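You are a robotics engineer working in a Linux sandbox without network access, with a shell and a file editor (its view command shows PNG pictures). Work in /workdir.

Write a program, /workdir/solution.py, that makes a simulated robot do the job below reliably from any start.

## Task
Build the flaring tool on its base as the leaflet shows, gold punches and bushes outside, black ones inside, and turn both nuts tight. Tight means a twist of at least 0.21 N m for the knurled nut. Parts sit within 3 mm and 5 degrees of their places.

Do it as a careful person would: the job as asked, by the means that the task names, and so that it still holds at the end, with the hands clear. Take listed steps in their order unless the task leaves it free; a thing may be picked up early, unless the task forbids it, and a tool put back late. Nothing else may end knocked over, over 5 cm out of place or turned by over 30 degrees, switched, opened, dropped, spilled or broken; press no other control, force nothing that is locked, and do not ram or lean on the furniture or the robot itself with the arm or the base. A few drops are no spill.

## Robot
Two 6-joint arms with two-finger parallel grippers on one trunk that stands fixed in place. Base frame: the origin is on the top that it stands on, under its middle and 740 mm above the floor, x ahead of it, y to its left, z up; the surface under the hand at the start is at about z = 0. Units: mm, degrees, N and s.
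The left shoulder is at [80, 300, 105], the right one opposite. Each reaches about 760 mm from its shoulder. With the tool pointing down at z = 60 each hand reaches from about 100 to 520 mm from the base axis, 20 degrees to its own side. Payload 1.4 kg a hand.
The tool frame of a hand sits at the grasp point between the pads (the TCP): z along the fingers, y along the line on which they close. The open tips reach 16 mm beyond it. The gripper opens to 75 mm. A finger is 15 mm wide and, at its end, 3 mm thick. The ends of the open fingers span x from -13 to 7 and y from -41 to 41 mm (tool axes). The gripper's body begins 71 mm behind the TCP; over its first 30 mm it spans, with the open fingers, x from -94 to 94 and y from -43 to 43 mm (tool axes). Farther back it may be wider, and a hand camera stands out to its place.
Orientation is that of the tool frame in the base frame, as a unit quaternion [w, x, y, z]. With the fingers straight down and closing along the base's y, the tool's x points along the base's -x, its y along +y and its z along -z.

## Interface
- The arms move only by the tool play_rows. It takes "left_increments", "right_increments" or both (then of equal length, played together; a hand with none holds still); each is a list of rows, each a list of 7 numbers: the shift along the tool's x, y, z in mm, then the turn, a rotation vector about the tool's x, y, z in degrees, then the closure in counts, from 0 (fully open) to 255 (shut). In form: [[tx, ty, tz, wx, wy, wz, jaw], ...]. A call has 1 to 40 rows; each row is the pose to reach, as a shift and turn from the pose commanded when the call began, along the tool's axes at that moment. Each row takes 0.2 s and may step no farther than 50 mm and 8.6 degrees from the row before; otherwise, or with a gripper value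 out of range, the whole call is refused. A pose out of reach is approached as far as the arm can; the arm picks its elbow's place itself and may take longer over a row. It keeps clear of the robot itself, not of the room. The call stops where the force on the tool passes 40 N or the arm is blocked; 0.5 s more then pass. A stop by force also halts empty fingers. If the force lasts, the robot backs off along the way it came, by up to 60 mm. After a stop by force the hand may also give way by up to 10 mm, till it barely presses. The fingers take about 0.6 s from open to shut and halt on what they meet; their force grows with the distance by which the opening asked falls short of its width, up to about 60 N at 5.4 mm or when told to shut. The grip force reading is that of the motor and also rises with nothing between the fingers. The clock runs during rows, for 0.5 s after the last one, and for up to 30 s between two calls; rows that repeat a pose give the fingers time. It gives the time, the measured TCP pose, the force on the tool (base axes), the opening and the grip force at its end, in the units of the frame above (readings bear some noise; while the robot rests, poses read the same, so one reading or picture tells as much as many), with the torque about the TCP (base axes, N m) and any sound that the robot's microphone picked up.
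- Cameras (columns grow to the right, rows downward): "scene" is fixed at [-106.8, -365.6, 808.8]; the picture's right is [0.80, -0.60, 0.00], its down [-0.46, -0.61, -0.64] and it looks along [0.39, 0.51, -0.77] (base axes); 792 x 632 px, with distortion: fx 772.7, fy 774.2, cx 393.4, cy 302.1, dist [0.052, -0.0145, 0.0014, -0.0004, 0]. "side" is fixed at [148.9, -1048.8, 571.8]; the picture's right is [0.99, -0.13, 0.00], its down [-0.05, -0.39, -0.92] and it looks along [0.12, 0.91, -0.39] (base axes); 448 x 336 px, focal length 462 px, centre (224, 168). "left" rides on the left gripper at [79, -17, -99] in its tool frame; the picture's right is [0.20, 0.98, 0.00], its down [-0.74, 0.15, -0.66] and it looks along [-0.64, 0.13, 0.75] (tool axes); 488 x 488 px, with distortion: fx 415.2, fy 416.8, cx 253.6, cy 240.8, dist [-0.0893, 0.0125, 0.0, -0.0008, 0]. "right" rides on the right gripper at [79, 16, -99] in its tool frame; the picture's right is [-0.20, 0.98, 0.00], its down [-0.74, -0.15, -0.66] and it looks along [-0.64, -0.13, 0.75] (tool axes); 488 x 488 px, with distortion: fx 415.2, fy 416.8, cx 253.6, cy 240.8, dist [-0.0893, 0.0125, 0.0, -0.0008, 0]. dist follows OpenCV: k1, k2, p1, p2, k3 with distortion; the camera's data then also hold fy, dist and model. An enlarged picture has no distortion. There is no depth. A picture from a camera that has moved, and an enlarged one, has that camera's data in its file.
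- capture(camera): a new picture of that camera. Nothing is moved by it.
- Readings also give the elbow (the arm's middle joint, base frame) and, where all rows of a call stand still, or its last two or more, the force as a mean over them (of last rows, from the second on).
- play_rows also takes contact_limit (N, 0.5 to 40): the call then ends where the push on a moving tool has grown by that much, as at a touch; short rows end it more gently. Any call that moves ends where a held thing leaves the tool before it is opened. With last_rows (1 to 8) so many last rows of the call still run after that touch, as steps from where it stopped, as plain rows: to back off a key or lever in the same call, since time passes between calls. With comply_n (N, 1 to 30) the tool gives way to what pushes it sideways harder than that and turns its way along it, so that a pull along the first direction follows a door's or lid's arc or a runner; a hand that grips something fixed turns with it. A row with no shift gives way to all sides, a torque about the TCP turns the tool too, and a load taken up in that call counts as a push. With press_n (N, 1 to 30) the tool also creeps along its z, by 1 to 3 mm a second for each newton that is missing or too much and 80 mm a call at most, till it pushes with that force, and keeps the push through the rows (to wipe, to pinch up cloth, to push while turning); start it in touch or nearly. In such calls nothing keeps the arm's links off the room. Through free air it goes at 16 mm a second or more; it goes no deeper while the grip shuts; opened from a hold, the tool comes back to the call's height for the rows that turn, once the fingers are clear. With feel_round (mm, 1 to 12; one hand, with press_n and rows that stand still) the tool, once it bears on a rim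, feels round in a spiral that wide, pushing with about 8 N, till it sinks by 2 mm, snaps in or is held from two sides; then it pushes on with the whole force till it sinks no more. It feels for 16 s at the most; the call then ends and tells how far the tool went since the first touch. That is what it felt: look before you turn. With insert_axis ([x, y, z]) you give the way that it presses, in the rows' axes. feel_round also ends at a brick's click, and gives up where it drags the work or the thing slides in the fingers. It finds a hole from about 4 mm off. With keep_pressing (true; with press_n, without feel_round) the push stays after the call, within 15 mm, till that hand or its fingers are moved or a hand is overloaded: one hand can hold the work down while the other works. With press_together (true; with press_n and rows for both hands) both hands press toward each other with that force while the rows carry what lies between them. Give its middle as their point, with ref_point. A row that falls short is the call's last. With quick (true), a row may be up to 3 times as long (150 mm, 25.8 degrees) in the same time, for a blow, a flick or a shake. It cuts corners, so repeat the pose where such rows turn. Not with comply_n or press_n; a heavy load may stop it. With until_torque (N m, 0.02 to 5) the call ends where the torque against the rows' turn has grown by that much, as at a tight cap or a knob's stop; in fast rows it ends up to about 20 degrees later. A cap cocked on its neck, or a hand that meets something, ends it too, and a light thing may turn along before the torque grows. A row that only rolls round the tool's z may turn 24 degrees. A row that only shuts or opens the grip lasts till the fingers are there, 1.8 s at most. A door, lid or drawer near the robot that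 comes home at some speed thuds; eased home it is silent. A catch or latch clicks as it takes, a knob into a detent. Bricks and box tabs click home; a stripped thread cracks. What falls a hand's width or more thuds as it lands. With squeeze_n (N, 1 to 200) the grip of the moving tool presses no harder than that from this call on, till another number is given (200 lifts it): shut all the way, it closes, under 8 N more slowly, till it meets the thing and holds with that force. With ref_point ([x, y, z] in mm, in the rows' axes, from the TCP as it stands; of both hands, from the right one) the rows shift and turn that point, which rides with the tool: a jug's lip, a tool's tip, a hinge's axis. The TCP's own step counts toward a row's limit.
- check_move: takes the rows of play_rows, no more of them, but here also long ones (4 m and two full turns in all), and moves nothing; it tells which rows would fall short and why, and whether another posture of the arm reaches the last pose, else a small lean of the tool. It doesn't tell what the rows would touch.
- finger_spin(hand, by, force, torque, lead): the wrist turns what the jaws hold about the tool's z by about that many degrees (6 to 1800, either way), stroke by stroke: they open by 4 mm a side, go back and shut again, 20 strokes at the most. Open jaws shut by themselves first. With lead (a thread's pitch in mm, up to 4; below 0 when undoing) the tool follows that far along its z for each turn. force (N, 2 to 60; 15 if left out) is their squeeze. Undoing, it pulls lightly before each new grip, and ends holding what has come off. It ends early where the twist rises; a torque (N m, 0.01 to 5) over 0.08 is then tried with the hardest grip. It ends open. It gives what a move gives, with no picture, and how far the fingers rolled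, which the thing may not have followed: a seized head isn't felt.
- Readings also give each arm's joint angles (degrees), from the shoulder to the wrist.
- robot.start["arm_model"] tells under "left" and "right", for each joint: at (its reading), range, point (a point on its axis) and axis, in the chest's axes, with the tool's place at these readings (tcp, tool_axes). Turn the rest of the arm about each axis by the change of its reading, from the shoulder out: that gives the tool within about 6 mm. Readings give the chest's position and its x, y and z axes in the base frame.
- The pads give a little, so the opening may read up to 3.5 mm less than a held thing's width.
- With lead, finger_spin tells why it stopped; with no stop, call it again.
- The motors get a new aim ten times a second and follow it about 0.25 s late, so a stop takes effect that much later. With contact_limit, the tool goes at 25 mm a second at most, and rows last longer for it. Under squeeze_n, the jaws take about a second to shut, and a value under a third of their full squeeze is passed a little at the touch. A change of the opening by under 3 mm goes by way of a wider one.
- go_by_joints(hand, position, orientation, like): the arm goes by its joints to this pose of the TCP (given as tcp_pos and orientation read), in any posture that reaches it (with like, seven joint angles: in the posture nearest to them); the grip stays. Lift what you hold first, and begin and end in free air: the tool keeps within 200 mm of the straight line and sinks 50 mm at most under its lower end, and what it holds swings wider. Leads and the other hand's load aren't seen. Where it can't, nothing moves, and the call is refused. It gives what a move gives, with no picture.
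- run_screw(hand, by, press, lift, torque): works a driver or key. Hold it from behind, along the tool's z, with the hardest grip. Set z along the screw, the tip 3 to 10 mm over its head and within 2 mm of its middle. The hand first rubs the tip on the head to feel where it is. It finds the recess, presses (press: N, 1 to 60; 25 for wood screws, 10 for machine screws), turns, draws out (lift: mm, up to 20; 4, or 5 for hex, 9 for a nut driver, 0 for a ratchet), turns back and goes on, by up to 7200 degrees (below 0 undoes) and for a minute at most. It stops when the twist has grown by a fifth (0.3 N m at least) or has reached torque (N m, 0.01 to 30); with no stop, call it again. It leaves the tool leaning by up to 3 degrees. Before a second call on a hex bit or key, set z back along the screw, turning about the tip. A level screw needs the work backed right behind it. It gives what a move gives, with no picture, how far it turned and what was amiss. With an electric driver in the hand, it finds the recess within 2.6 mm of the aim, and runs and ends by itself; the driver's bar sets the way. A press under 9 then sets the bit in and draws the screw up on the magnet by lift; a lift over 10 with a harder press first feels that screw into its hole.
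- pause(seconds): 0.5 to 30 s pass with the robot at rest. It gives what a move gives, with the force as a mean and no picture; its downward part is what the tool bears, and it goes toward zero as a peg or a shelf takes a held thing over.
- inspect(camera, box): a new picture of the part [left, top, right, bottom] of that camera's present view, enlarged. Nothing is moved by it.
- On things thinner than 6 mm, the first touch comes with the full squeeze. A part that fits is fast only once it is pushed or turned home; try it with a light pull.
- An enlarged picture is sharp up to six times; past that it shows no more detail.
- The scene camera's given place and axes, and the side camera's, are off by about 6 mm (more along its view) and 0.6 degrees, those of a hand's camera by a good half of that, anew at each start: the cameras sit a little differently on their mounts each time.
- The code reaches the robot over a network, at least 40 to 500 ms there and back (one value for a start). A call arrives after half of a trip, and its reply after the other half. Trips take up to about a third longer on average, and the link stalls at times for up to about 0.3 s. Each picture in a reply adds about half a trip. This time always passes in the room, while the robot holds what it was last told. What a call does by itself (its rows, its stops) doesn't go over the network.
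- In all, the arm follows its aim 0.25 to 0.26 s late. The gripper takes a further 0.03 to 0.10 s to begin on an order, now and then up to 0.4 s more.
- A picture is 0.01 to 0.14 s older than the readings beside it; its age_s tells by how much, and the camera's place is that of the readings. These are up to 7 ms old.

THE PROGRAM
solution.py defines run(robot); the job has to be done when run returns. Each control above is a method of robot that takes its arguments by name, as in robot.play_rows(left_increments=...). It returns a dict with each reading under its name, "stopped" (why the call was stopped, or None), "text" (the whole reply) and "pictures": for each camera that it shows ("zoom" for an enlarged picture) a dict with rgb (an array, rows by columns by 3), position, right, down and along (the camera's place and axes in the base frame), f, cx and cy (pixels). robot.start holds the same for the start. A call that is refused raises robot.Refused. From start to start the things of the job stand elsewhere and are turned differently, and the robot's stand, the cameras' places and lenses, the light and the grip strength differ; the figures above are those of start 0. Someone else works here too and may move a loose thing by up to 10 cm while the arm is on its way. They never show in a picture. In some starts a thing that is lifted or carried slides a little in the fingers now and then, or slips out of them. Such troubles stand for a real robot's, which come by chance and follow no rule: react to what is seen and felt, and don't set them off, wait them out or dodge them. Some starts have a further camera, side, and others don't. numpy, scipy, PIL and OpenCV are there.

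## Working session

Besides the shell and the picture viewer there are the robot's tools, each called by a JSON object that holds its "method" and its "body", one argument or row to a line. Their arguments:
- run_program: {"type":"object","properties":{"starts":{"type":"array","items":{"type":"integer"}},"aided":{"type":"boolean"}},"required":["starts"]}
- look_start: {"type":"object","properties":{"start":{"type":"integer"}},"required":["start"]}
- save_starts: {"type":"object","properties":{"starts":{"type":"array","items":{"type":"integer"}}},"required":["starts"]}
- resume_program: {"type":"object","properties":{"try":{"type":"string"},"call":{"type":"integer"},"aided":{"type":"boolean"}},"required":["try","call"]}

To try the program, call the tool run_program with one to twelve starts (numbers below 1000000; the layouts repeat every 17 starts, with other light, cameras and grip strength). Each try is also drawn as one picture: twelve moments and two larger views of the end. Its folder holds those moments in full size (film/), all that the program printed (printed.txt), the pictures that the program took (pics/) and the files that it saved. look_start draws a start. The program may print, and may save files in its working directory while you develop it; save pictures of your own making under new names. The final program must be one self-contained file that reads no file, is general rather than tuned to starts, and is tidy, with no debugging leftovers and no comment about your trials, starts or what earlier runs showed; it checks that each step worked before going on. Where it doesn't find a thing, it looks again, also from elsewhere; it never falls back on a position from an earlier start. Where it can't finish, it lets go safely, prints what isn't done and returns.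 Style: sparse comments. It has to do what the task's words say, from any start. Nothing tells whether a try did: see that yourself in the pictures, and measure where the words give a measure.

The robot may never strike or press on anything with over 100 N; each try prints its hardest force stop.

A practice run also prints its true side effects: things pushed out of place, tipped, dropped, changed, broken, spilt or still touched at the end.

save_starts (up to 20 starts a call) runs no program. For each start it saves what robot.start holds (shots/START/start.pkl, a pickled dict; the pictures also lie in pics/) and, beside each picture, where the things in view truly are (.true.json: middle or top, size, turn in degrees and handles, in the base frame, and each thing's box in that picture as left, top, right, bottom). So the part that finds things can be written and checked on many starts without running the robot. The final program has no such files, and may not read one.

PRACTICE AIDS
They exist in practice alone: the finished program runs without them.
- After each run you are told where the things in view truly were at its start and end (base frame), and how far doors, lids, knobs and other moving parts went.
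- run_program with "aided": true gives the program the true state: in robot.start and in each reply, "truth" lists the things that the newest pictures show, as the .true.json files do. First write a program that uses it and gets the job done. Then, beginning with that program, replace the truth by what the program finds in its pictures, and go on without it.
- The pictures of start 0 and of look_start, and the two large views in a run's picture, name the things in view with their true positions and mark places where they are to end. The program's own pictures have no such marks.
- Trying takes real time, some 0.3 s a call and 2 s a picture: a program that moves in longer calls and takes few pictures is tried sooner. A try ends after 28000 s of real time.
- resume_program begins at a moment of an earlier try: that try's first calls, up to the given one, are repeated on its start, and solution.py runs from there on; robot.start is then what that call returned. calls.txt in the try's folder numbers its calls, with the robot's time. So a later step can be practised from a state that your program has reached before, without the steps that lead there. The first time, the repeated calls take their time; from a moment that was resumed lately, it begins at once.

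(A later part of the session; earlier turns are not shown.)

```bash
cd /workdir; cat src/k_skills.py dev/devrun.py dev/benches.py dev/sol_survey.py dev/truth.py dev/mock.py; cat runs/024_start14/solution.py
```

```text
from j_survey import *


# ---------------------------------------------------------------- picking and placing

class Seat:
    """A part's place on the base. At each gate (a height of its underside) it meets something that it must pass."""

    def __init__(self, shape, x, z, gates, drops=(0,)):
        self.shape, self.T, self.gates, self.drops = shape, shift(x, 0, z), np.array(gates) - z, drops
        self.thing = None


def assembly_steps():
    def pair(shape, x, *rest):
        return [Seat(shape, s * x, *rest) for s in (-1, 1)]

    def four(shapes, *rest):
        return pair(shapes["black"], INNER, *rest) + pair(shapes["gold"], OUTER, *rest)

    posts = (POST_TOP, 99)
    return [pair(DOWEL, PIN, 6, [22]), [Seat(DIE_PLATE, 0, 22, [46], (0, 4, 8))], four(BUSH, 23, [36], (0, 3, 6)),
            pair(COLLAR, POST, 22, posts, (0, 8, 20)), pair(SPRING, POST, 32, posts, (0, 10)),
            [Seat(PUNCH_PLATE, 0, 70, posts)], four(PUNCH, 54, [84, 72], (0, 3, 6, 10)),
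            [Seat(BACKING_PLATE, 0, 94, posts)], pair(NUT, POST, POST_TOP, [POST_TOP])]


PICK_RISE, HOVER = 50, 10
DITHERS = [(0, 0), (0, 0), (1.5, 0), (-1.5, 0), (0, 1.2), (0, -1.2), (3, 0), (-3, 0)]
PITCH = np.array([0.0, 1.0, 0.0])


def pick_site(bench, arm, thing, G):
    return Site(arm, thing.shape, G, thing.T, PICK_RISE, bench.room(thing), 12,
                screens=[s for s in bench.room(thing) if s.distance(thing.centre) < 70])


def seat_site(bench, arm, thing, seat, G):
    return Site(arm, seat.shape, G, bench.base.T @ seat.T, seat.gates[0] + HOVER, bench.room(thing), 8, seat.drops,
                bench.base.solids()[1:])


def plan_direct(bench, thing, seat):
    G, cost = holds(thing.shape)
    best = None
    for arm in bench.arms:
        pair = best_pair(pick_site(bench, arm, thing, G), seat_site(bench, arm, thing, seat, G), cost,
                         best[0] if best else np.inf)
        best = (pair[0], arm, pair[2], pair[3]) if pair else best
    return best


def see_held(bench, arm):
    """Measures how the part sits between the fingers."""
    thing = arm.held
    thing.T = arm.pose @ arm.grasp
    view = arm.look_at(thing)
    thing.T, view.mask = view.tool @ arm.grasp, 0 * view.mask
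    for spread, search, most in (((1.5, 0.3, 0.8, 0.7, 2, 0.7), 5, 3), ((6, 0.4, 4, 1, 8, 1), 18, 30)):
        fit = Fit(view, [thing], spread, arm.hand_solids(view.tool) + bench.room(), view.tool[:3, :3], 1.5, search,
                  spins(PITCH, most, 3))
        if fit.support > 0.5:
            thing.T, arm.grasp = fit.T, inv(view.tool) @ fit.T
            break
    arm.load = np.c_[apply(arm.grasp, thing.shape.spheres[:, :3]), thing.shape.spheres[:, 3]]


def pick(bench, arm, thing, stop):
    name, tool = thing.shape.name, stop.tool
    bench.park(bench.other(arm))
    arm.jaw = jaw_counts(stop.width)
    bench.go(arm, arm.solve(shift(z=stop.rise) @ tool), hold=3)
    lying = thing.shape.round and abs(thing.T[2, 2]) < 0.94
    spread = (5, 5, 0.7, 0.7, 0.7, 4) if thing.shape.round else (1.5, 1.5, 1.5, 0.4, 0.4, 0.6)
    for search, height in ((12 if thing.shape.round else 5, 22), (4, 1)):
        fit = Fit(arm.look_at(thing, search + 8), [thing], spread, bench.room(thing), search=search,
                  tries=spins(UP, 8 * lying, 4))
        if fit.support < 0.45:
            raise Trouble("the %s is not where it was" % name)
        thing.T, tool = fit.T, fit.move @ tool
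        if arm.slide(shift(z=height) @ tool, 14 if height > 1 else 5, **({} if height > 1 else {"contact_limit": 16})):
            raise Trouble("the fingers met something beside the %s" % name)
    arm.settle(tool, 0.7, 4)
    before = arm.pose
    arm.set_jaws(0)
    arm.play([arm.aim] * 2)
    log('  grip', arm.width, twist(inv(tool) @ before), twist(inv(tool) @ arm.pose))
    if abs(arm.width - thing.shape.width + 1.5) > 3.5:
        raise Trouble("the jaws did not close on the %s" % name)
    slip = inv(arm.pose) @ tool
    arm.held, arm.grasp, thing.on = thing, shift(slip[0, 3], 0, slip[2, 3]) @ inv(stop.tool) @ stop.part, arm
    if arm.slide(shift(z=stop.rise) @ arm.pose, 10):
        raise Trouble("the %s did not come up" % name)
    see_held(bench, arm)


def see_base(bench, arm, search=0.0, but=None):
    """How the base seems moved, seen from where the arm is."""
    group = [t for t in bench.group(bench.base) if t is not but]
    others = bench.room(*group) + (arm.held.solids() if arm.held else [])
    return Fit(arm.look(), group, (3, 3, 1, 0.3, 0.3, 1), others, reach=3, search=search, keep=2)


def insert(bench, arm, seat, stop, dither):
    """Lowers the held part through its gates; tells whether it got home."""
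    def tool(height):
        return move @ shift(z=height) @ stop.part @ inv(arm.grasp)

    def miss(height):
        return (arm.pose @ arm.grasp)[:3, 3] - (tool(height) @ arm.grasp)[:3, 3]

    see_held(bench, arm)
    move = see_base(bench, arm, 6).move
    if arm.slide(tool(seat.gates[0] + 3), 4):
        return False
    arm.held.T = arm.pose @ arm.grasp
    across = unit(arm.pose[:2, 1])
    move = shift(*(dither[0] * across[::-1] * (1, -1) + dither[1] * across)) @ see_base(bench, arm).move
    for gate in seat.gates:
        arm.slide(tool(gate + 3), 4, contact_limit=16)
        arm.settle(tool(gate + 2), 0.5, 4)
        log('  at gate', gate, miss(gate + 2))
        if seat.shape is NUT:
            return True
        goal = max(gate - 7, stop.drop)
        arm.slide(tool(goal), 2.5, contact_limit=16)
        log('  probe', miss(goal), arm.reply[arm.name + '_contact_force'])
        if miss(goal)[2] > 3.5:
            return False
    for wiggle in ((0, 0), (0.8, 0), (-0.8, 0.8), (0, -0.8)):
        arm.slide(shift(*wiggle) @ tool(stop.drop - 1), 5, contact_limit=14)
        log('  home', miss(stop.drop), arm.reply[arm.name + '_contact_force'])
        if miss(stop.drop)[2] < 2.5:
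            return True
        arm.slide(shift(z=2) @ arm.pose, 3)
    return False


def place(bench, arm, seat):
    thing = arm.held
    stop = seat_site(bench, arm, thing, seat, arm.grasp[None]).best(0)
    if stop is None:
        raise Trouble("no way to set down the %s" % thing.shape.name)
    log('  place', stop.cost, stop.drop, arm.solve(stop.tool))
    hover = shift(z=stop.rise) @ stop.part
    bench.go(arm, arm.solve(hover @ inv(arm.grasp)), hold=3)
    for dither in DITHERS:
        if insert(bench, arm, seat, stop, dither):
            break
        arm.slide(shift(z=hover[2, 3] - (arm.pose @ arm.grasp)[2, 3]) @ arm.pose, 6)
    else:
        raise Trouble("the %s does not go in" % thing.shape.name)
    if seat.shape is NUT:
        return
    arm.set_jaws(stop.width)
    thing.T, thing.on, arm.held, arm.load, seat.thing = bench.base.T @ seat.T, bench.base, None, None, thing
    arm.slide(shift(z=max(30, stop.rise - stop.drop)) @ arm.pose, 12)
    base = see_base(bench, arm, but=thing)
    Fit(base.view, [Thing(thing.shape, base.move @ thing.T)], (0.3, 0.3, 8, 0.5, 0.5, 0.5),
        [s.moved(base.move) for s in solids_of(base.things)], reach=2, search=12)
"""dev only: logging of fits and moves, truth seeding"""
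import sys,os,time,traceback; sys.path[:0]=['/workdir/dev','/workdir/src']
from truth import *
import c_vision
from draw import draw
np.set_printoptions(linewidth=200,suppress=True,precision=1)
LOG=open('log.txt','a'); T0=time.time(); N=[0]; ROBOT=[None]
def log(*a): print('%4d %4d'%(time.time()-T0,ROBOT[0].t if ROBOT[0] else 0),*a,file=LOG,flush=True)
class Spy:
    def __init__(s,r): s.r=r; s.start=r.start; s.Refused=r.Refused; s.t=0; s.n=int(os.environ.get('N0',0)); ROBOT[0]=s; s.views=[]
    def __getattr__(s,k):
        f=getattr(s.r,k)
        def g(**kw):
            o=f(**kw); s.n+=1; s.t=o.get('time_s',s.t)
            if o.get('stopped'): log('   STOP',k,s.n,o['stopped'])
            if k=='finger_spin' or 'sound' in o.get('text','').lower() or any(w in o.get('text','') for w in('click','thud','crack','slid','left the','out of reach','short')): log('   TEXT',s.n,' | '.join(l for l in o['text'].split('\n') if not l.startswith(('left_','right_','chest','time_s')))[:400],o.get('left_joint angles'),o.get('right_joint angles'))
            return o
        return g
PEND=[]
def flush_pics():
    views=[]
    for f in PEND:
        if not any(f.view.rgb is v.rgb for v in views): views.append(f.view)
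    for v in views:
        os.makedirs('fits',exist_ok=True); n=getattr(v,'number',0)
        cv2.imwrite('fits/%04d.jpg'%n,draw(v,PEND,1.5 if v.size[0]<600 else 1,mask=False),[1,85])
        d={k:x for k,x in vars(v).items() if k not in('tone','fields','shades','arm','rgb','mask')}
        with open('fits/%04d.pkl'%n,'wb') as o: _P(o).dump((d,cv2.imencode('.png',v.rgb)[1],[f.args for f in PEND if f.view.rgb is v.rgb]))
    PEND.clear()
def load_fits(f):
    d,png,args=load(f); v=c_vision.View.__new__(c_vision.View); vars(v).update(d); v.rgb=cv2.imdecode(png,1)
    v.tone=cv2.GaussianBlur(16*np.sqrt(v.rgb.astype(np.float32)+8),(0,0),0.7); v.mask=cv2.imdecode(args[0][0],0); return v,[a[1:] for a in args]
_init=c_vision.Fit.__init__; _vinit=c_vision.View.__init__
def vinit(s,*a,**k):
    flush_pics(); _vinit(s,*a,**k); s.number=ROBOT[0].n if ROBOT[0] else 0
def init(s,view,things,*a,**k):
    if not QUIET[0]: s.args=(cv2.imencode('.png',view.mask)[1],[Thing(t.shape,t.T) for t in things],a,k)
    _init(s,view,things,*a,**k)
    if not QUIET[0]:
        if PEND and PEND[-1].view.rgb is not view.rgb: flush_pics()
        PEND.append(s)
        log('   fit#%d %-13s sup %.2f sc %.2f n %d'%(getattr(view,'number',0),getattr(things[0].shape,'name','tips'),s.support,s.score,s.count),s.x,np.sqrt(np.diag(s.covariance))[:3].round(2))
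QUIET=[False]
c_vision.Fit.__init__=init; c_vision.View.__init__=vinit
def start_number(): return int(os.getcwd().split('start')[-1].split('_')[0])
import builtins; builtins.log=log
def seed(bench):
    from b_shapes import BOARD,BASE,RACK,Thing,BOARD_STOCK
    L=layout(start_number()); B=board_pose(L)
    bench.board=Thing(BOARD,B); bench.base=Thing(BASE,base_pose(L)); bench.things=[bench.board,bench.base]
    bench.things+=[Thing(sh,B@shift(x,y,z),bench.board) for sh,x,y,z in BOARD_STOCK]
    for t in L:
        sh=NAMES[t['name']]
        if sh in (DOWEL,DIE_PLATE,PUNCH_PLATE,BACKING_PLATE): bench.things.append(Thing(sh,flat(*t['centre'],t['yaw'])@shift(z=-sh.hi[2]/2)))
        if sh is BACKING_PLATE:
            for s in (-1,1):
                T=flat(*t['centre'][:2],0,t['yaw'])@shift(y=90*s)
                if T[0,3]<t['centre'][0]: bench.things.append(Thing(RACK,T@turn(2,90)))
    bench.walls=[box((600,-400,0),(900,500,300)),box((-300,max(B[1,3]+340,500),0),(900,1200,900))]
import b_shapes
SHAPES={s.name:s for s in list(vars(b_shapes).values())+list(b_shapes.BUSH.values())+list(b_shapes.PUNCH.values()) if isinstance(s,b_shapes.Shape)}
class _P(pickle.Pickler):
    def persistent_id(s,o):
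        if isinstance(o,b_shapes.Shape): return o.name
        if isinstance(o,Spy): return 'robot'
class _U(pickle.Unpickler):
    def persistent_load(s,k): return ROBOT[0] if k=='robot' else SHAPES[k]
def save(o,name=None):
    os.makedirs('state',exist_ok=True)
    with open(name or 'state/%d.pkl'%ROBOT[0].n,'wb') as f: _P(f).dump(o)
def load(f): return _U(open(f,'rb')).load()
import sys,os; sys.path[:0]=['/workdir/dev','/workdir/src']
os.makedirs('/tmp/w',exist_ok=True); os.chdir('/tmp/w')
from devrun import *
from k_skills import *
import builtins
def bench_of(n):
    """surveyed bench with its known mistakes put right"""
    b=load(f'/workdir/benches/{n if n!=15 else 3}.pkl'); lay=layout(n)
    if not hasattr(b,'leaflet'): b.leaflet=[t for t in b.things if t.shape is LEAFLET][0]
    def put(shape,old,T):
        t=min((t for t in b.things if t.shape is shape),key=lambda t:norm(t.centre[:2]-old)); t.T=T
    if n==6: put(DOWEL,(472,-15),shift(459,462,0))
    if n==9: put(DOWEL,(286,510),shift(306,546,0))
    if n==13: put(BACKING_PLATE,(492,-143),flat(562,-484,22,-100))
    if n==15:
        b.relocate(b.base,base_pose(lay)); b.relocate(b.board,board_pose(lay))
        for sh in PLATES:
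            t=[x for x in lay if NAMES[x['name']] is sh][0]; put(sh,(0,0),flat(*t['centre'],t['yaw'])@shift(z=-sh.hi[2]/2))
        put(RACK,(0,0),flat(431,-185,0,6))
        for sh in (DOWEL,*PUNCH.values()):
            for t,x in zip([t for t in b.things if t.shape is sh],[x for x in lay if NAMES[x['name']] is sh]):
                t.T=shift(*x['centre'])@(turn(2,x['yaw']-90)@turn(1,83) if sh is not DOWEL else np.eye(4))@shift(z=-20)
        b.leaflet.T=shift(-5,30,0)@b.leaflet.T; b.screens=[s.moved(shift(-5,30,0)) for s in b.screens]
    return b
import sys; sys.path[:0]=['/workdir/dev','/workdir/src']
from devrun import *
from k_skills import *
def report(bench):
    lay=layout(start_number())
    for t in bench.things:
        tr=[np.array(x['centre']) for x in lay if NAMES.get(x['name']) is t.shape]
        if t.on is None or t.shape is BOARD: log('THING',t.shape.name,t.centre,min((t.centre-c for c in tr),key=norm) if tr else '', 'tilt %d/%d'%(angle(t.T[:3,2],UP),heading(t.T[:3,2])))
    log('limits',bench.limits)
def run(robot):
    robot=Spy(robot); bench=Bench(robot)
    try: survey(bench)
    except Exception as e: log(traceback.format_exc()); print('FAIL',e)
    report(bench); flush_pics(); save(bench,'bench.pkl'); log('calls',robot.n)
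import sys; sys.path.insert(0,'/workdir/src')
from e_paths import *
NAMES={'tool base':BASE,'die plate':DIE_PLATE,'punch plate':PUNCH_PLATE,'backing plate':BACKING_PLATE,'dowel pin':DOWEL,'brass collar':COLLAR,'die spring':SPRING,
 'gold die bush':BUSH['gold'],'black die bush':BUSH['black'],'gold punch':PUNCH['gold'],'black punch':PUNCH['black']}
import json,glob,pickle
def layout(s):
    out=[]
    for f in glob.glob(f'/workdir/shots/{s%17}/pics/*.true.json'):
        for t in json.load(open(f))['things']:
            if not any(o['name']==t['name'] and norm(np.subtract(o['centre'],t['centre']))<3 for o in out): out.append(t)
    return out
def board_pose(L):
    b=[t for t in L if 'bush' in t['name']]; yaw=b[0]['yaw']+90
    g=[t for t in b if 'gold' in t['name']]; k=[t for t in b if 'black' in t['name']]
    R=turn(2,yaw); loc=apply(inv(R),[t['centre'] for t in b]); x=loc[:,0].mean()+78
    if len(g)==2: y=max(apply(inv(R),[t['centre'] for t in g])[:,1])-78
    elif len(k)==2: y=min(apply(inv(R),[t['centre'] for t in k])[:,1])+78
    else: y=loc[:,1].mean()
    return R@shift(x,y,0)
def base_pose(L):
    t=[t for t in L if t['name']=='tool base'][0]; return flat(*t['centre'][:2],0,t['yaw'])
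from truth import *
import copy
class Mock:
    class Refused(Exception): pass
    def __init__(s,n):
        s.start=pickle.load(open(f'/workdir/shots/{n%17}/start.pkl','rb')); s.r={k:v for k,v in s.start.items() if k!='pictures'}
        s.arms={h:Arm(s,h) for h in ('left','right')}; s.T={h:a.pose for h,a in s.arms.items()}; s.calls=0; s.r['text']=''; s.r['stopped']=None
    def play_rows(s,left_increments=None,right_increments=None,**k):
        s.r=dict(s.r); s.calls+=1
        for h,rows in (('left',left_increments),('right',right_increments)):
            if rows:
                assert len(rows)<=40
                T=[np.eye(4)]+[from_twist(r[:6]) for r in rows]
                for a,b in zip(T,T[1:]):
                    d=twist(inv(a)@b); assert norm(d[:3])<50 and norm(d[3:])<8.6,d
                s.T[h]=s.T[h]@T[-1]; x,y,z,w=Rotation.from_matrix(s.T[h][:3,:3]).as_quat()
                s.r[h+'_tcp_pos']=list(s.T[h][:3,3]); s.r[h+'_orientation']=[w,x,y,z]; s.r[h+'_width']=75*(1-rows[-1][6]/255)
                s.r['time_s']+=0.2*len(rows)+0.7
        return s.r
    def capture(s,camera):
        p=dict(s.start['pictures'][camera])
        if camera in s.T:
            C=s.T[camera]@s.arms[camera].given_mount; p.update(right=C[:3,0],down=C[:3,1],along=C[:3,2],position=C[:3,3])
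        return {'pictures':{camera:p}}
    def inspect(s,camera,box): return {'pictures':{'zoom':s.capture(camera)['pictures'][camera]}}
import sys; sys.path.insert(0,'/workdir/dev')
from devrun import *
from k_skills import *
def run(robot):
    robot=Spy(robot); robot.n=432
    b=load('/workdir/runs/023_start14/state/432.pkl')
    try:
        arm=b.arms[0]; nut=arm.held; G=shift(z=11)@DOWN@shift(z=-NUT.grip)
        def st(tag): log(tag,robot.n,arm.pose[:3,3],arm.q,arm.reply['left_contact_force'],arm.reply['left_moment'],arm.width)
        arm.slide(shift(z=-9)@arm.pose,1.5,contact_limit=10); st('down')
        nut.T=arm.pose@arm.grasp; log(nut.T[:3,3])
        centre=nut.T[:3,3].copy()
        yaws=np.arange(0,360,5.0); T=shift(*centre)@turn(2,yaws)@inv(G); q=arm.solve(T); ok=arm.slack(q)>4
        k0=np.argmin(np.where(ok,q[:,5],999)); span=5*(ok.sum()-1); log('span',span,q[k0])
        first=arm.pose
        def arc(T0,c,deg,drop):
            n=int(abs(deg)/4)+1
            return arm.solve(np.array([shift(*c)@shift(z=-drop*f)@turn(2,-deg*f)@shift(*-c)@T0 for f in np.arange(1,n+1)/n]))
        arm.follow(arc(first,centre,190,1.0),hold=0,until_torque=0.4); st('first')
        for k in range(22):
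            arm.set_jaws(43)
            now=arm.pose; back=(yaws[k0]-heading((now@G)[:2,0]))%360
            arm.follow(arc(now,centre,-back,0),hold=2)
            view=arm.look_at(nut); view.mask[:]=0
            f=Fit(view,[nut],(1.5,1.5,2,0.5,0.5,0.1),arm.hand_solids(view.tool)+b.room(),search=5); nut.T=f.T; centre=nut.T[:3,3].copy(); log('nut',centre,angle(nut.T[:3,2],UP))
            T0=shift(*centre)@turn(2,yaws[k0])@inv(G)
            arm.slide(T0,4); arm.settle(T0,1.0,2)
            arm.set_jaws(0,squeeze_n=30); st('grip')
            r=arm.follow(arc(T0,centre,span,1.5*span/360),hold=0,until_torque=0.4); st('turned')
            log('   off',(arm.pose@G)[:3,3]-centre); save(b)
            if r:
                arm.take(robot.pause(seconds=1)); st('pause')
                N=N+1 if 'N' in dir() else 1
                if N>=3: break
    except Exception: log(traceback.format_exc())
    finally: flush_pics()
```

View /workdir/start0/pics/000_scene.png

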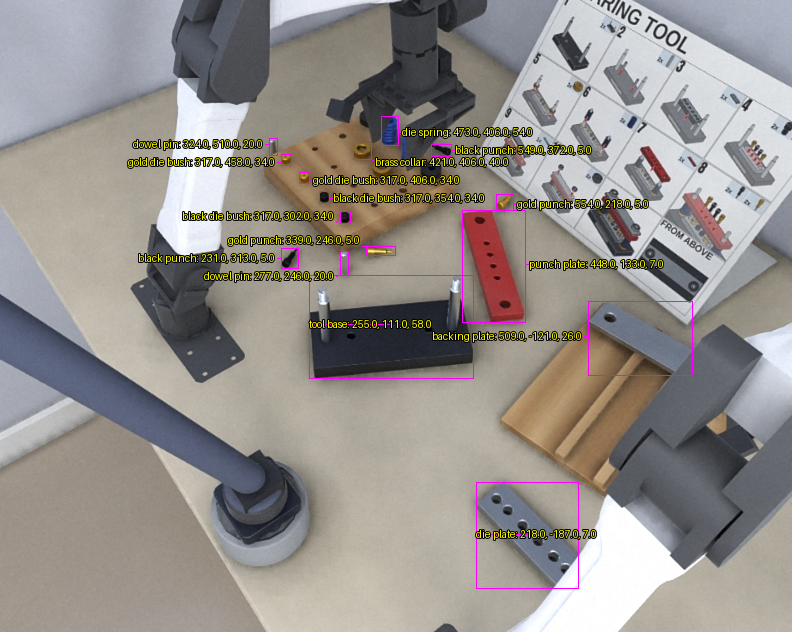

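```bash
cd /workdir; cat dev/sol_skills.py tools/montage.py dev/draw.py; ls runs | tail -20; ls runs/023_start14; tail -60 runs/023_start14/log.txt | cut -c1-200
```

```text
import sys; sys.path.insert(0,'/workdir/dev')
from devrun import *
from k_skills import *
def run(robot):
    robot=Spy(robot)
    b=Bench(robot); seed(b)
    try:
        for a in b.arms: b.park(a)
        QUIET[0]=True; calibrate(b); QUIET[0]=False
        for a in b.arms: log(a.errors)
        for step in assembly_steps():
            for seat in step:
                c=[t for t in b.things if t.shape is seat.shape and t.on is not b.base]
                if not c: continue
                p=plan_direct(b,c[0],seat)
                if not p: log('no plan',seat.shape.name); continue
                _,arm,s1,s2=p; G=inv(s1.tool)@s1.part
                save(b); log("==",robot.n,seat.shape.name,round(p[0],1),arm.name,'lean',round(float(angle(G[:3,2],-UP)*np.sign(G[0,2]))),'at',apply(G,(0,0,seat.shape.grip)))
                pick(b,arm,c[0],s1); r=place(b,arm,seat)
                if seat.shape is NUT:
                    arm.slide(shift(z=-5)@arm.pose,2,contact_limit=10); log(robot.n,arm.pose[:3,3],arm.q)
                    for k in range(3):
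                        arm.take(robot.finger_spin(hand=arm.name,by=1800,force=20,torque=0.3,lead=1.5)); log(robot.n,arm.pose[:3,3],arm.q,arm.width); arm.look()
                    return
    except Exception: log(traceback.format_exc())
    finally: flush_pics()
import sys,cv2,numpy as np
def montage(files,out,cols=2,scale=1.0,labels=None):
    ims=[cv2.imread(f) if isinstance(f,str) else f for f in files]
    ims=[cv2.resize(i,None,fx=scale,fy=scale,interpolation=cv2.INTER_CUBIC if scale>1 else cv2.INTER_AREA) for i in ims]
    h=max(i.shape[0] for i in ims);w=max(i.shape[1] for i in ims)
    rows=(len(ims)+cols-1)//cols
    M=np.zeros((rows*h,cols*w,3),np.uint8)
    for k,i in enumerate(ims):
        i=i.copy()
        lab=labels[k] if labels else (files[k][-28:] if isinstance(files[k],str) else str(k))
        cv2.putText(i,lab,(4,16),0,0.5,(0,255,255),1)
        M[k//cols*h:k//cols*h+i.shape[0],k%cols*w:k%cols*w+i.shape[1]]=i
    cv2.imwrite(out,M)
if __name__=='__main__':
    montage(sys.argv[4:],sys.argv[1],int(sys.argv[2]),float(sys.argv[3]))
import sys; sys.path[:0]=['/workdir/tools']
from montage import montage
import cv2,numpy as np
def draw(view,fits=(),scale=1.0,gain=1.0,mask=False):
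    im=view.rgb[:,:,::-1]
    if gain!=1: im=np.uint8(255*(im/255.)**(1/gain))
    im=im.copy()
    if mask: im[cv2.morphologyEx(view.mask,cv2.MORPH_GRADIENT,np.ones((2,2)))>0]=(255,0,255)
    im=cv2.resize(im,None,fx=scale,fy=scale,interpolation=cv2.INTER_CUBIC)
    for f in fits:
        if f.view.rgb is view.rgb:
            for p,k in zip(f.uv,f.like):
                q=(p+.5)*scale-.5; cv2.circle(im,(int(round(q[0])),int(round(q[1]))),0 if scale<1.5 else 1,(0,255,0) if k>.15 else (0,0,255),-1)
    return im
026_start21
026_start22
027_start17
027_start20
027_start21
027_start23
027_start24
027_start25
027_start26
027_start27
027_start28
027_start29
028_start17
028_start21
028_start23
028_start26
028_start30
028_start31
028_start32
028_start33
calls.txt
film
film.png
fits
log.txt
pics
printed.txt
solution.py
state
 407  606    go right [-2.8  2.   0.  -0.1 -0.3  0.6] [0.6 0.7 0.8 0.1 0.1 0.1]
 408  606    fit#378 backing plate sup 0.75 sc 0.37 n 288 [-11.9  -6.3   2.6  -1.7  -1.9  -0.3] [0.8 0.8 1.2]
 409  610    go right [ 0.5  0.9 -0.6  0.1  0.3  0.8] [0.6 0.6 0.7 0.1 0.1 0.1]
 410  610    fit#380 backing plate sup 0.77 sc 0.43 n 221 [-1.   0.1  1.3 -0.   0.6 -0. ] [0.2 0.4 0.6]
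 410  610 == 380 backing plate 9.4 right lean -15 at [-0.  0.  7.]
 411  614    go right [ 1.1  0.8  1.6 -0.3  0.4 -0.4] [0.6 0.6 0.7 0.1 0.1 0.1]
 412  614    fit#382 backing plate sup 0.89 sc 0.50 n 286 [ 1.1  1.8  2.5  0.2 -0.   0.2] [0.4 0.8 0.4]
 413  616    fit#384 backing plate sup 0.79 sc 0.44 n 280 [-0.3  1.3 -0.4  0.2  0.   0.2] [0.4 0.9 0.3]
 417  622   grip 43.8 [ 0.4  0.2  0.7  0.   0.2 -0.1] [ 0.4 -0.2  1.9  0.1  0.1 -0.2]
 419  624    fit#390 backing plate sup 0.80 sc 0.43 n 284 [ 0.   0.   1.1 -0.3 -0.4  0.2] [0.9 0.1 0.4]
 419  624   place 2.9582248452284063 0.0 [66.4 21.4 82.4 63.8  7.5 32.7]
 422  629    go right [ 3.5  0.3  4.5  0.5  1.1 -0.5] [0.6 0.6 0.7 0.1 0.1 0.1]
 423  629    fit#392 backing plate sup 0.79 sc 0.43 n 286 [-0.8  0.   0.3 -0.3  0.3  0. ] [0.9 0.1 0.4]
 424  629    fit#393 base          sup 1.00 sc 0.76 n 56 [ 0.7 -1.1 -0.  -0.  -0.  -0.3] [2.5 1.6 1. ]
 428  632    fit#395 base          sup 0.92 sc 0.67 n 58 [ 0.1 -0.6 -0.  -0.   0.  -0.1] [2.1 1.4 1. ]
 436  638   at gate 23 [ 0.  -0.1 -0.7]
 440  640   probe [-0.7 -0.3 -3.4] [-1.3, -3.7, -6.6]
 452  646   at gate 5 [ 0.2 -0.5  0.2]
 456  648   probe [ 0.7  1.3 -1.7] [-2.0, -4.9, -3.8]
 459  650   home [ 0.6  1.2 -2.1] [1.0, 1.6, 1.4]
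 462  652    fit#411 base          sup 0.91 sc 0.53 n 94 [ 0.   0.5  0.2 -0.1 -0.   0. ] [1.2 0.9 0.8]
 463  652    fit#411 backing plate sup 0.98 sc 0.52 n 254 [-0.2  0.3 -9.7 -0.1  0.2  0. ] [0.2 0.2 0.4]
 463  652 == 411 nut 11.1 left lean 0 at [0. 0. 7.]
 464  657    go right [2.1 0.3 0.8 0.4 0.1 0.1] [0.6 0.6 0.7 0.1 0.1 0.1]
 467  663    go left [-0.5  0.7  0.5 -0.1 -0.3 -0.3] [1.2 1.3 1.4 0.3 0.3 0.2]
 467  663    fit#414 nut           sup 0.74 sc 0.35 n 315 [-0.3  0.1  0.   0.2 -0.1  0. ] [0.1 0.2 0.3]
 469  665    fit#416 nut           sup 0.72 sc 0.35 n 463 [-0.4  0.1 -0.2 -0.1 -0.2 -0. ] [0.1 0.1 0.2]
 476  674   grip 31.0 [-0.1 -0.   0.7 -0.1 -0.1  0.1] [ 0.1  0.3  0.9 -0.1  0.2  0.1]
 478  676    fit#424 nut           sup 0.72 sc 0.44 n 432 [-0.7 -0.1 -0.4 -0.3  0.1  0. ] [0.1 0.1 0.2]
 478  676   place 4.9675643212806335 0.0 [-34.4   5.1  98.3  77.1   0.5 -97.2]
 483  683    go left [-0.4  0.7  1.2 -0.3 -0.2  0.1] [1.  1.  1.1 0.2 0.2 0.2]
 484  683    fit#426 nut           sup 0.75 sc 0.41 n 432 [ 0.2  0.  -0.2 -0.1  0.2  0. ] [0.1 0.1 0.2]
 485  683    fit#427 base          sup 0.46 sc 0.26 n 312 [-0.9 -0.  -0.  -0.1  0.  -0. ] [0.3 0.5 0.8]
 487  686    fit#429 base          sup 0.46 sc 0.26 n 391 [-1.1 -0.  -0.  -0.1 -0.1 -0. ] [0.3 0.5 0.9]
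 489  690   at gate 0 [-0.   0.3 -0.5]
 489  690 saved 432
 492  692 433 [279.9  95.7 129.3] [-34.5   4.7  99.6  76.    0.3 -97.6]
 561  723    STOP finger_spin 434 the arm has no room for the strokes
 561  723    TEXT 434 fingers rolled: 226.0 | strokes: 5 | stopped: the arm has no room for the strokes [50.6, 1.1, 0.0, 102.6, 74.3, 91.2, -115.8] [-44.0, -33.3, 0.0, 120.1, 66.7, 90.7, 0.1]
 561  723 434 [277.  95. 125.] [-51.1   1.6 103.8  75.6  -0.5 119.8] 30.7
 613  748    STOP finger_spin 436 the arm has no room for the strokes
 613  748    TEXT 436 fingers rolled: 3.0 | strokes: 3 | stopped: the arm has no room for the strokes [51.9, -0.2, 0.0, 104.4, 73.2, 91.9, -115.7] [-44.0, -33.3, 0.0, 120.1, 66.7, 90.7, 0.1]
 613  748 436 [271.8  94.1 123.8] [-52.4   0.3 105.6  74.5  -1.1 119.7] 30.6
 663  778    STOP finger_spin 438 the grip shut on nothing
 663  778    TEXT 438 fingers rolled: 2.0 | strokes: 2 | stopped: the grip shut on nothing [52.9, -1.0, 0.0, 106.2, 73.1, 89.7, -115.5] [-44.0, -33.4, 0.0, 120.2, 66.6, 90.7, 0.1]
 663  778 438 [258.5  92.7 117.9] [-53.5  -0.5 107.2  74.5   1.  119.5] 0.0
 666  781    STOP finger_spin 440 the jaws are shut, and hold nothing
 666  781    TEXT 440 fingers rolled: 0.0 | strokes: 0 | stopped: the jaws are shut, and hold nothing [52.9, -1.0, 0.0, 106.2, 73.1, 89.7, -115.5] [-44.0, -33.4, 0.0, 120.2, 66.6, 90.7, 0.1]
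 666  781 440 [258.5  92.7 117.9] [-53.5  -0.5 107.2  74.5   1.  119.5] 0.0
```

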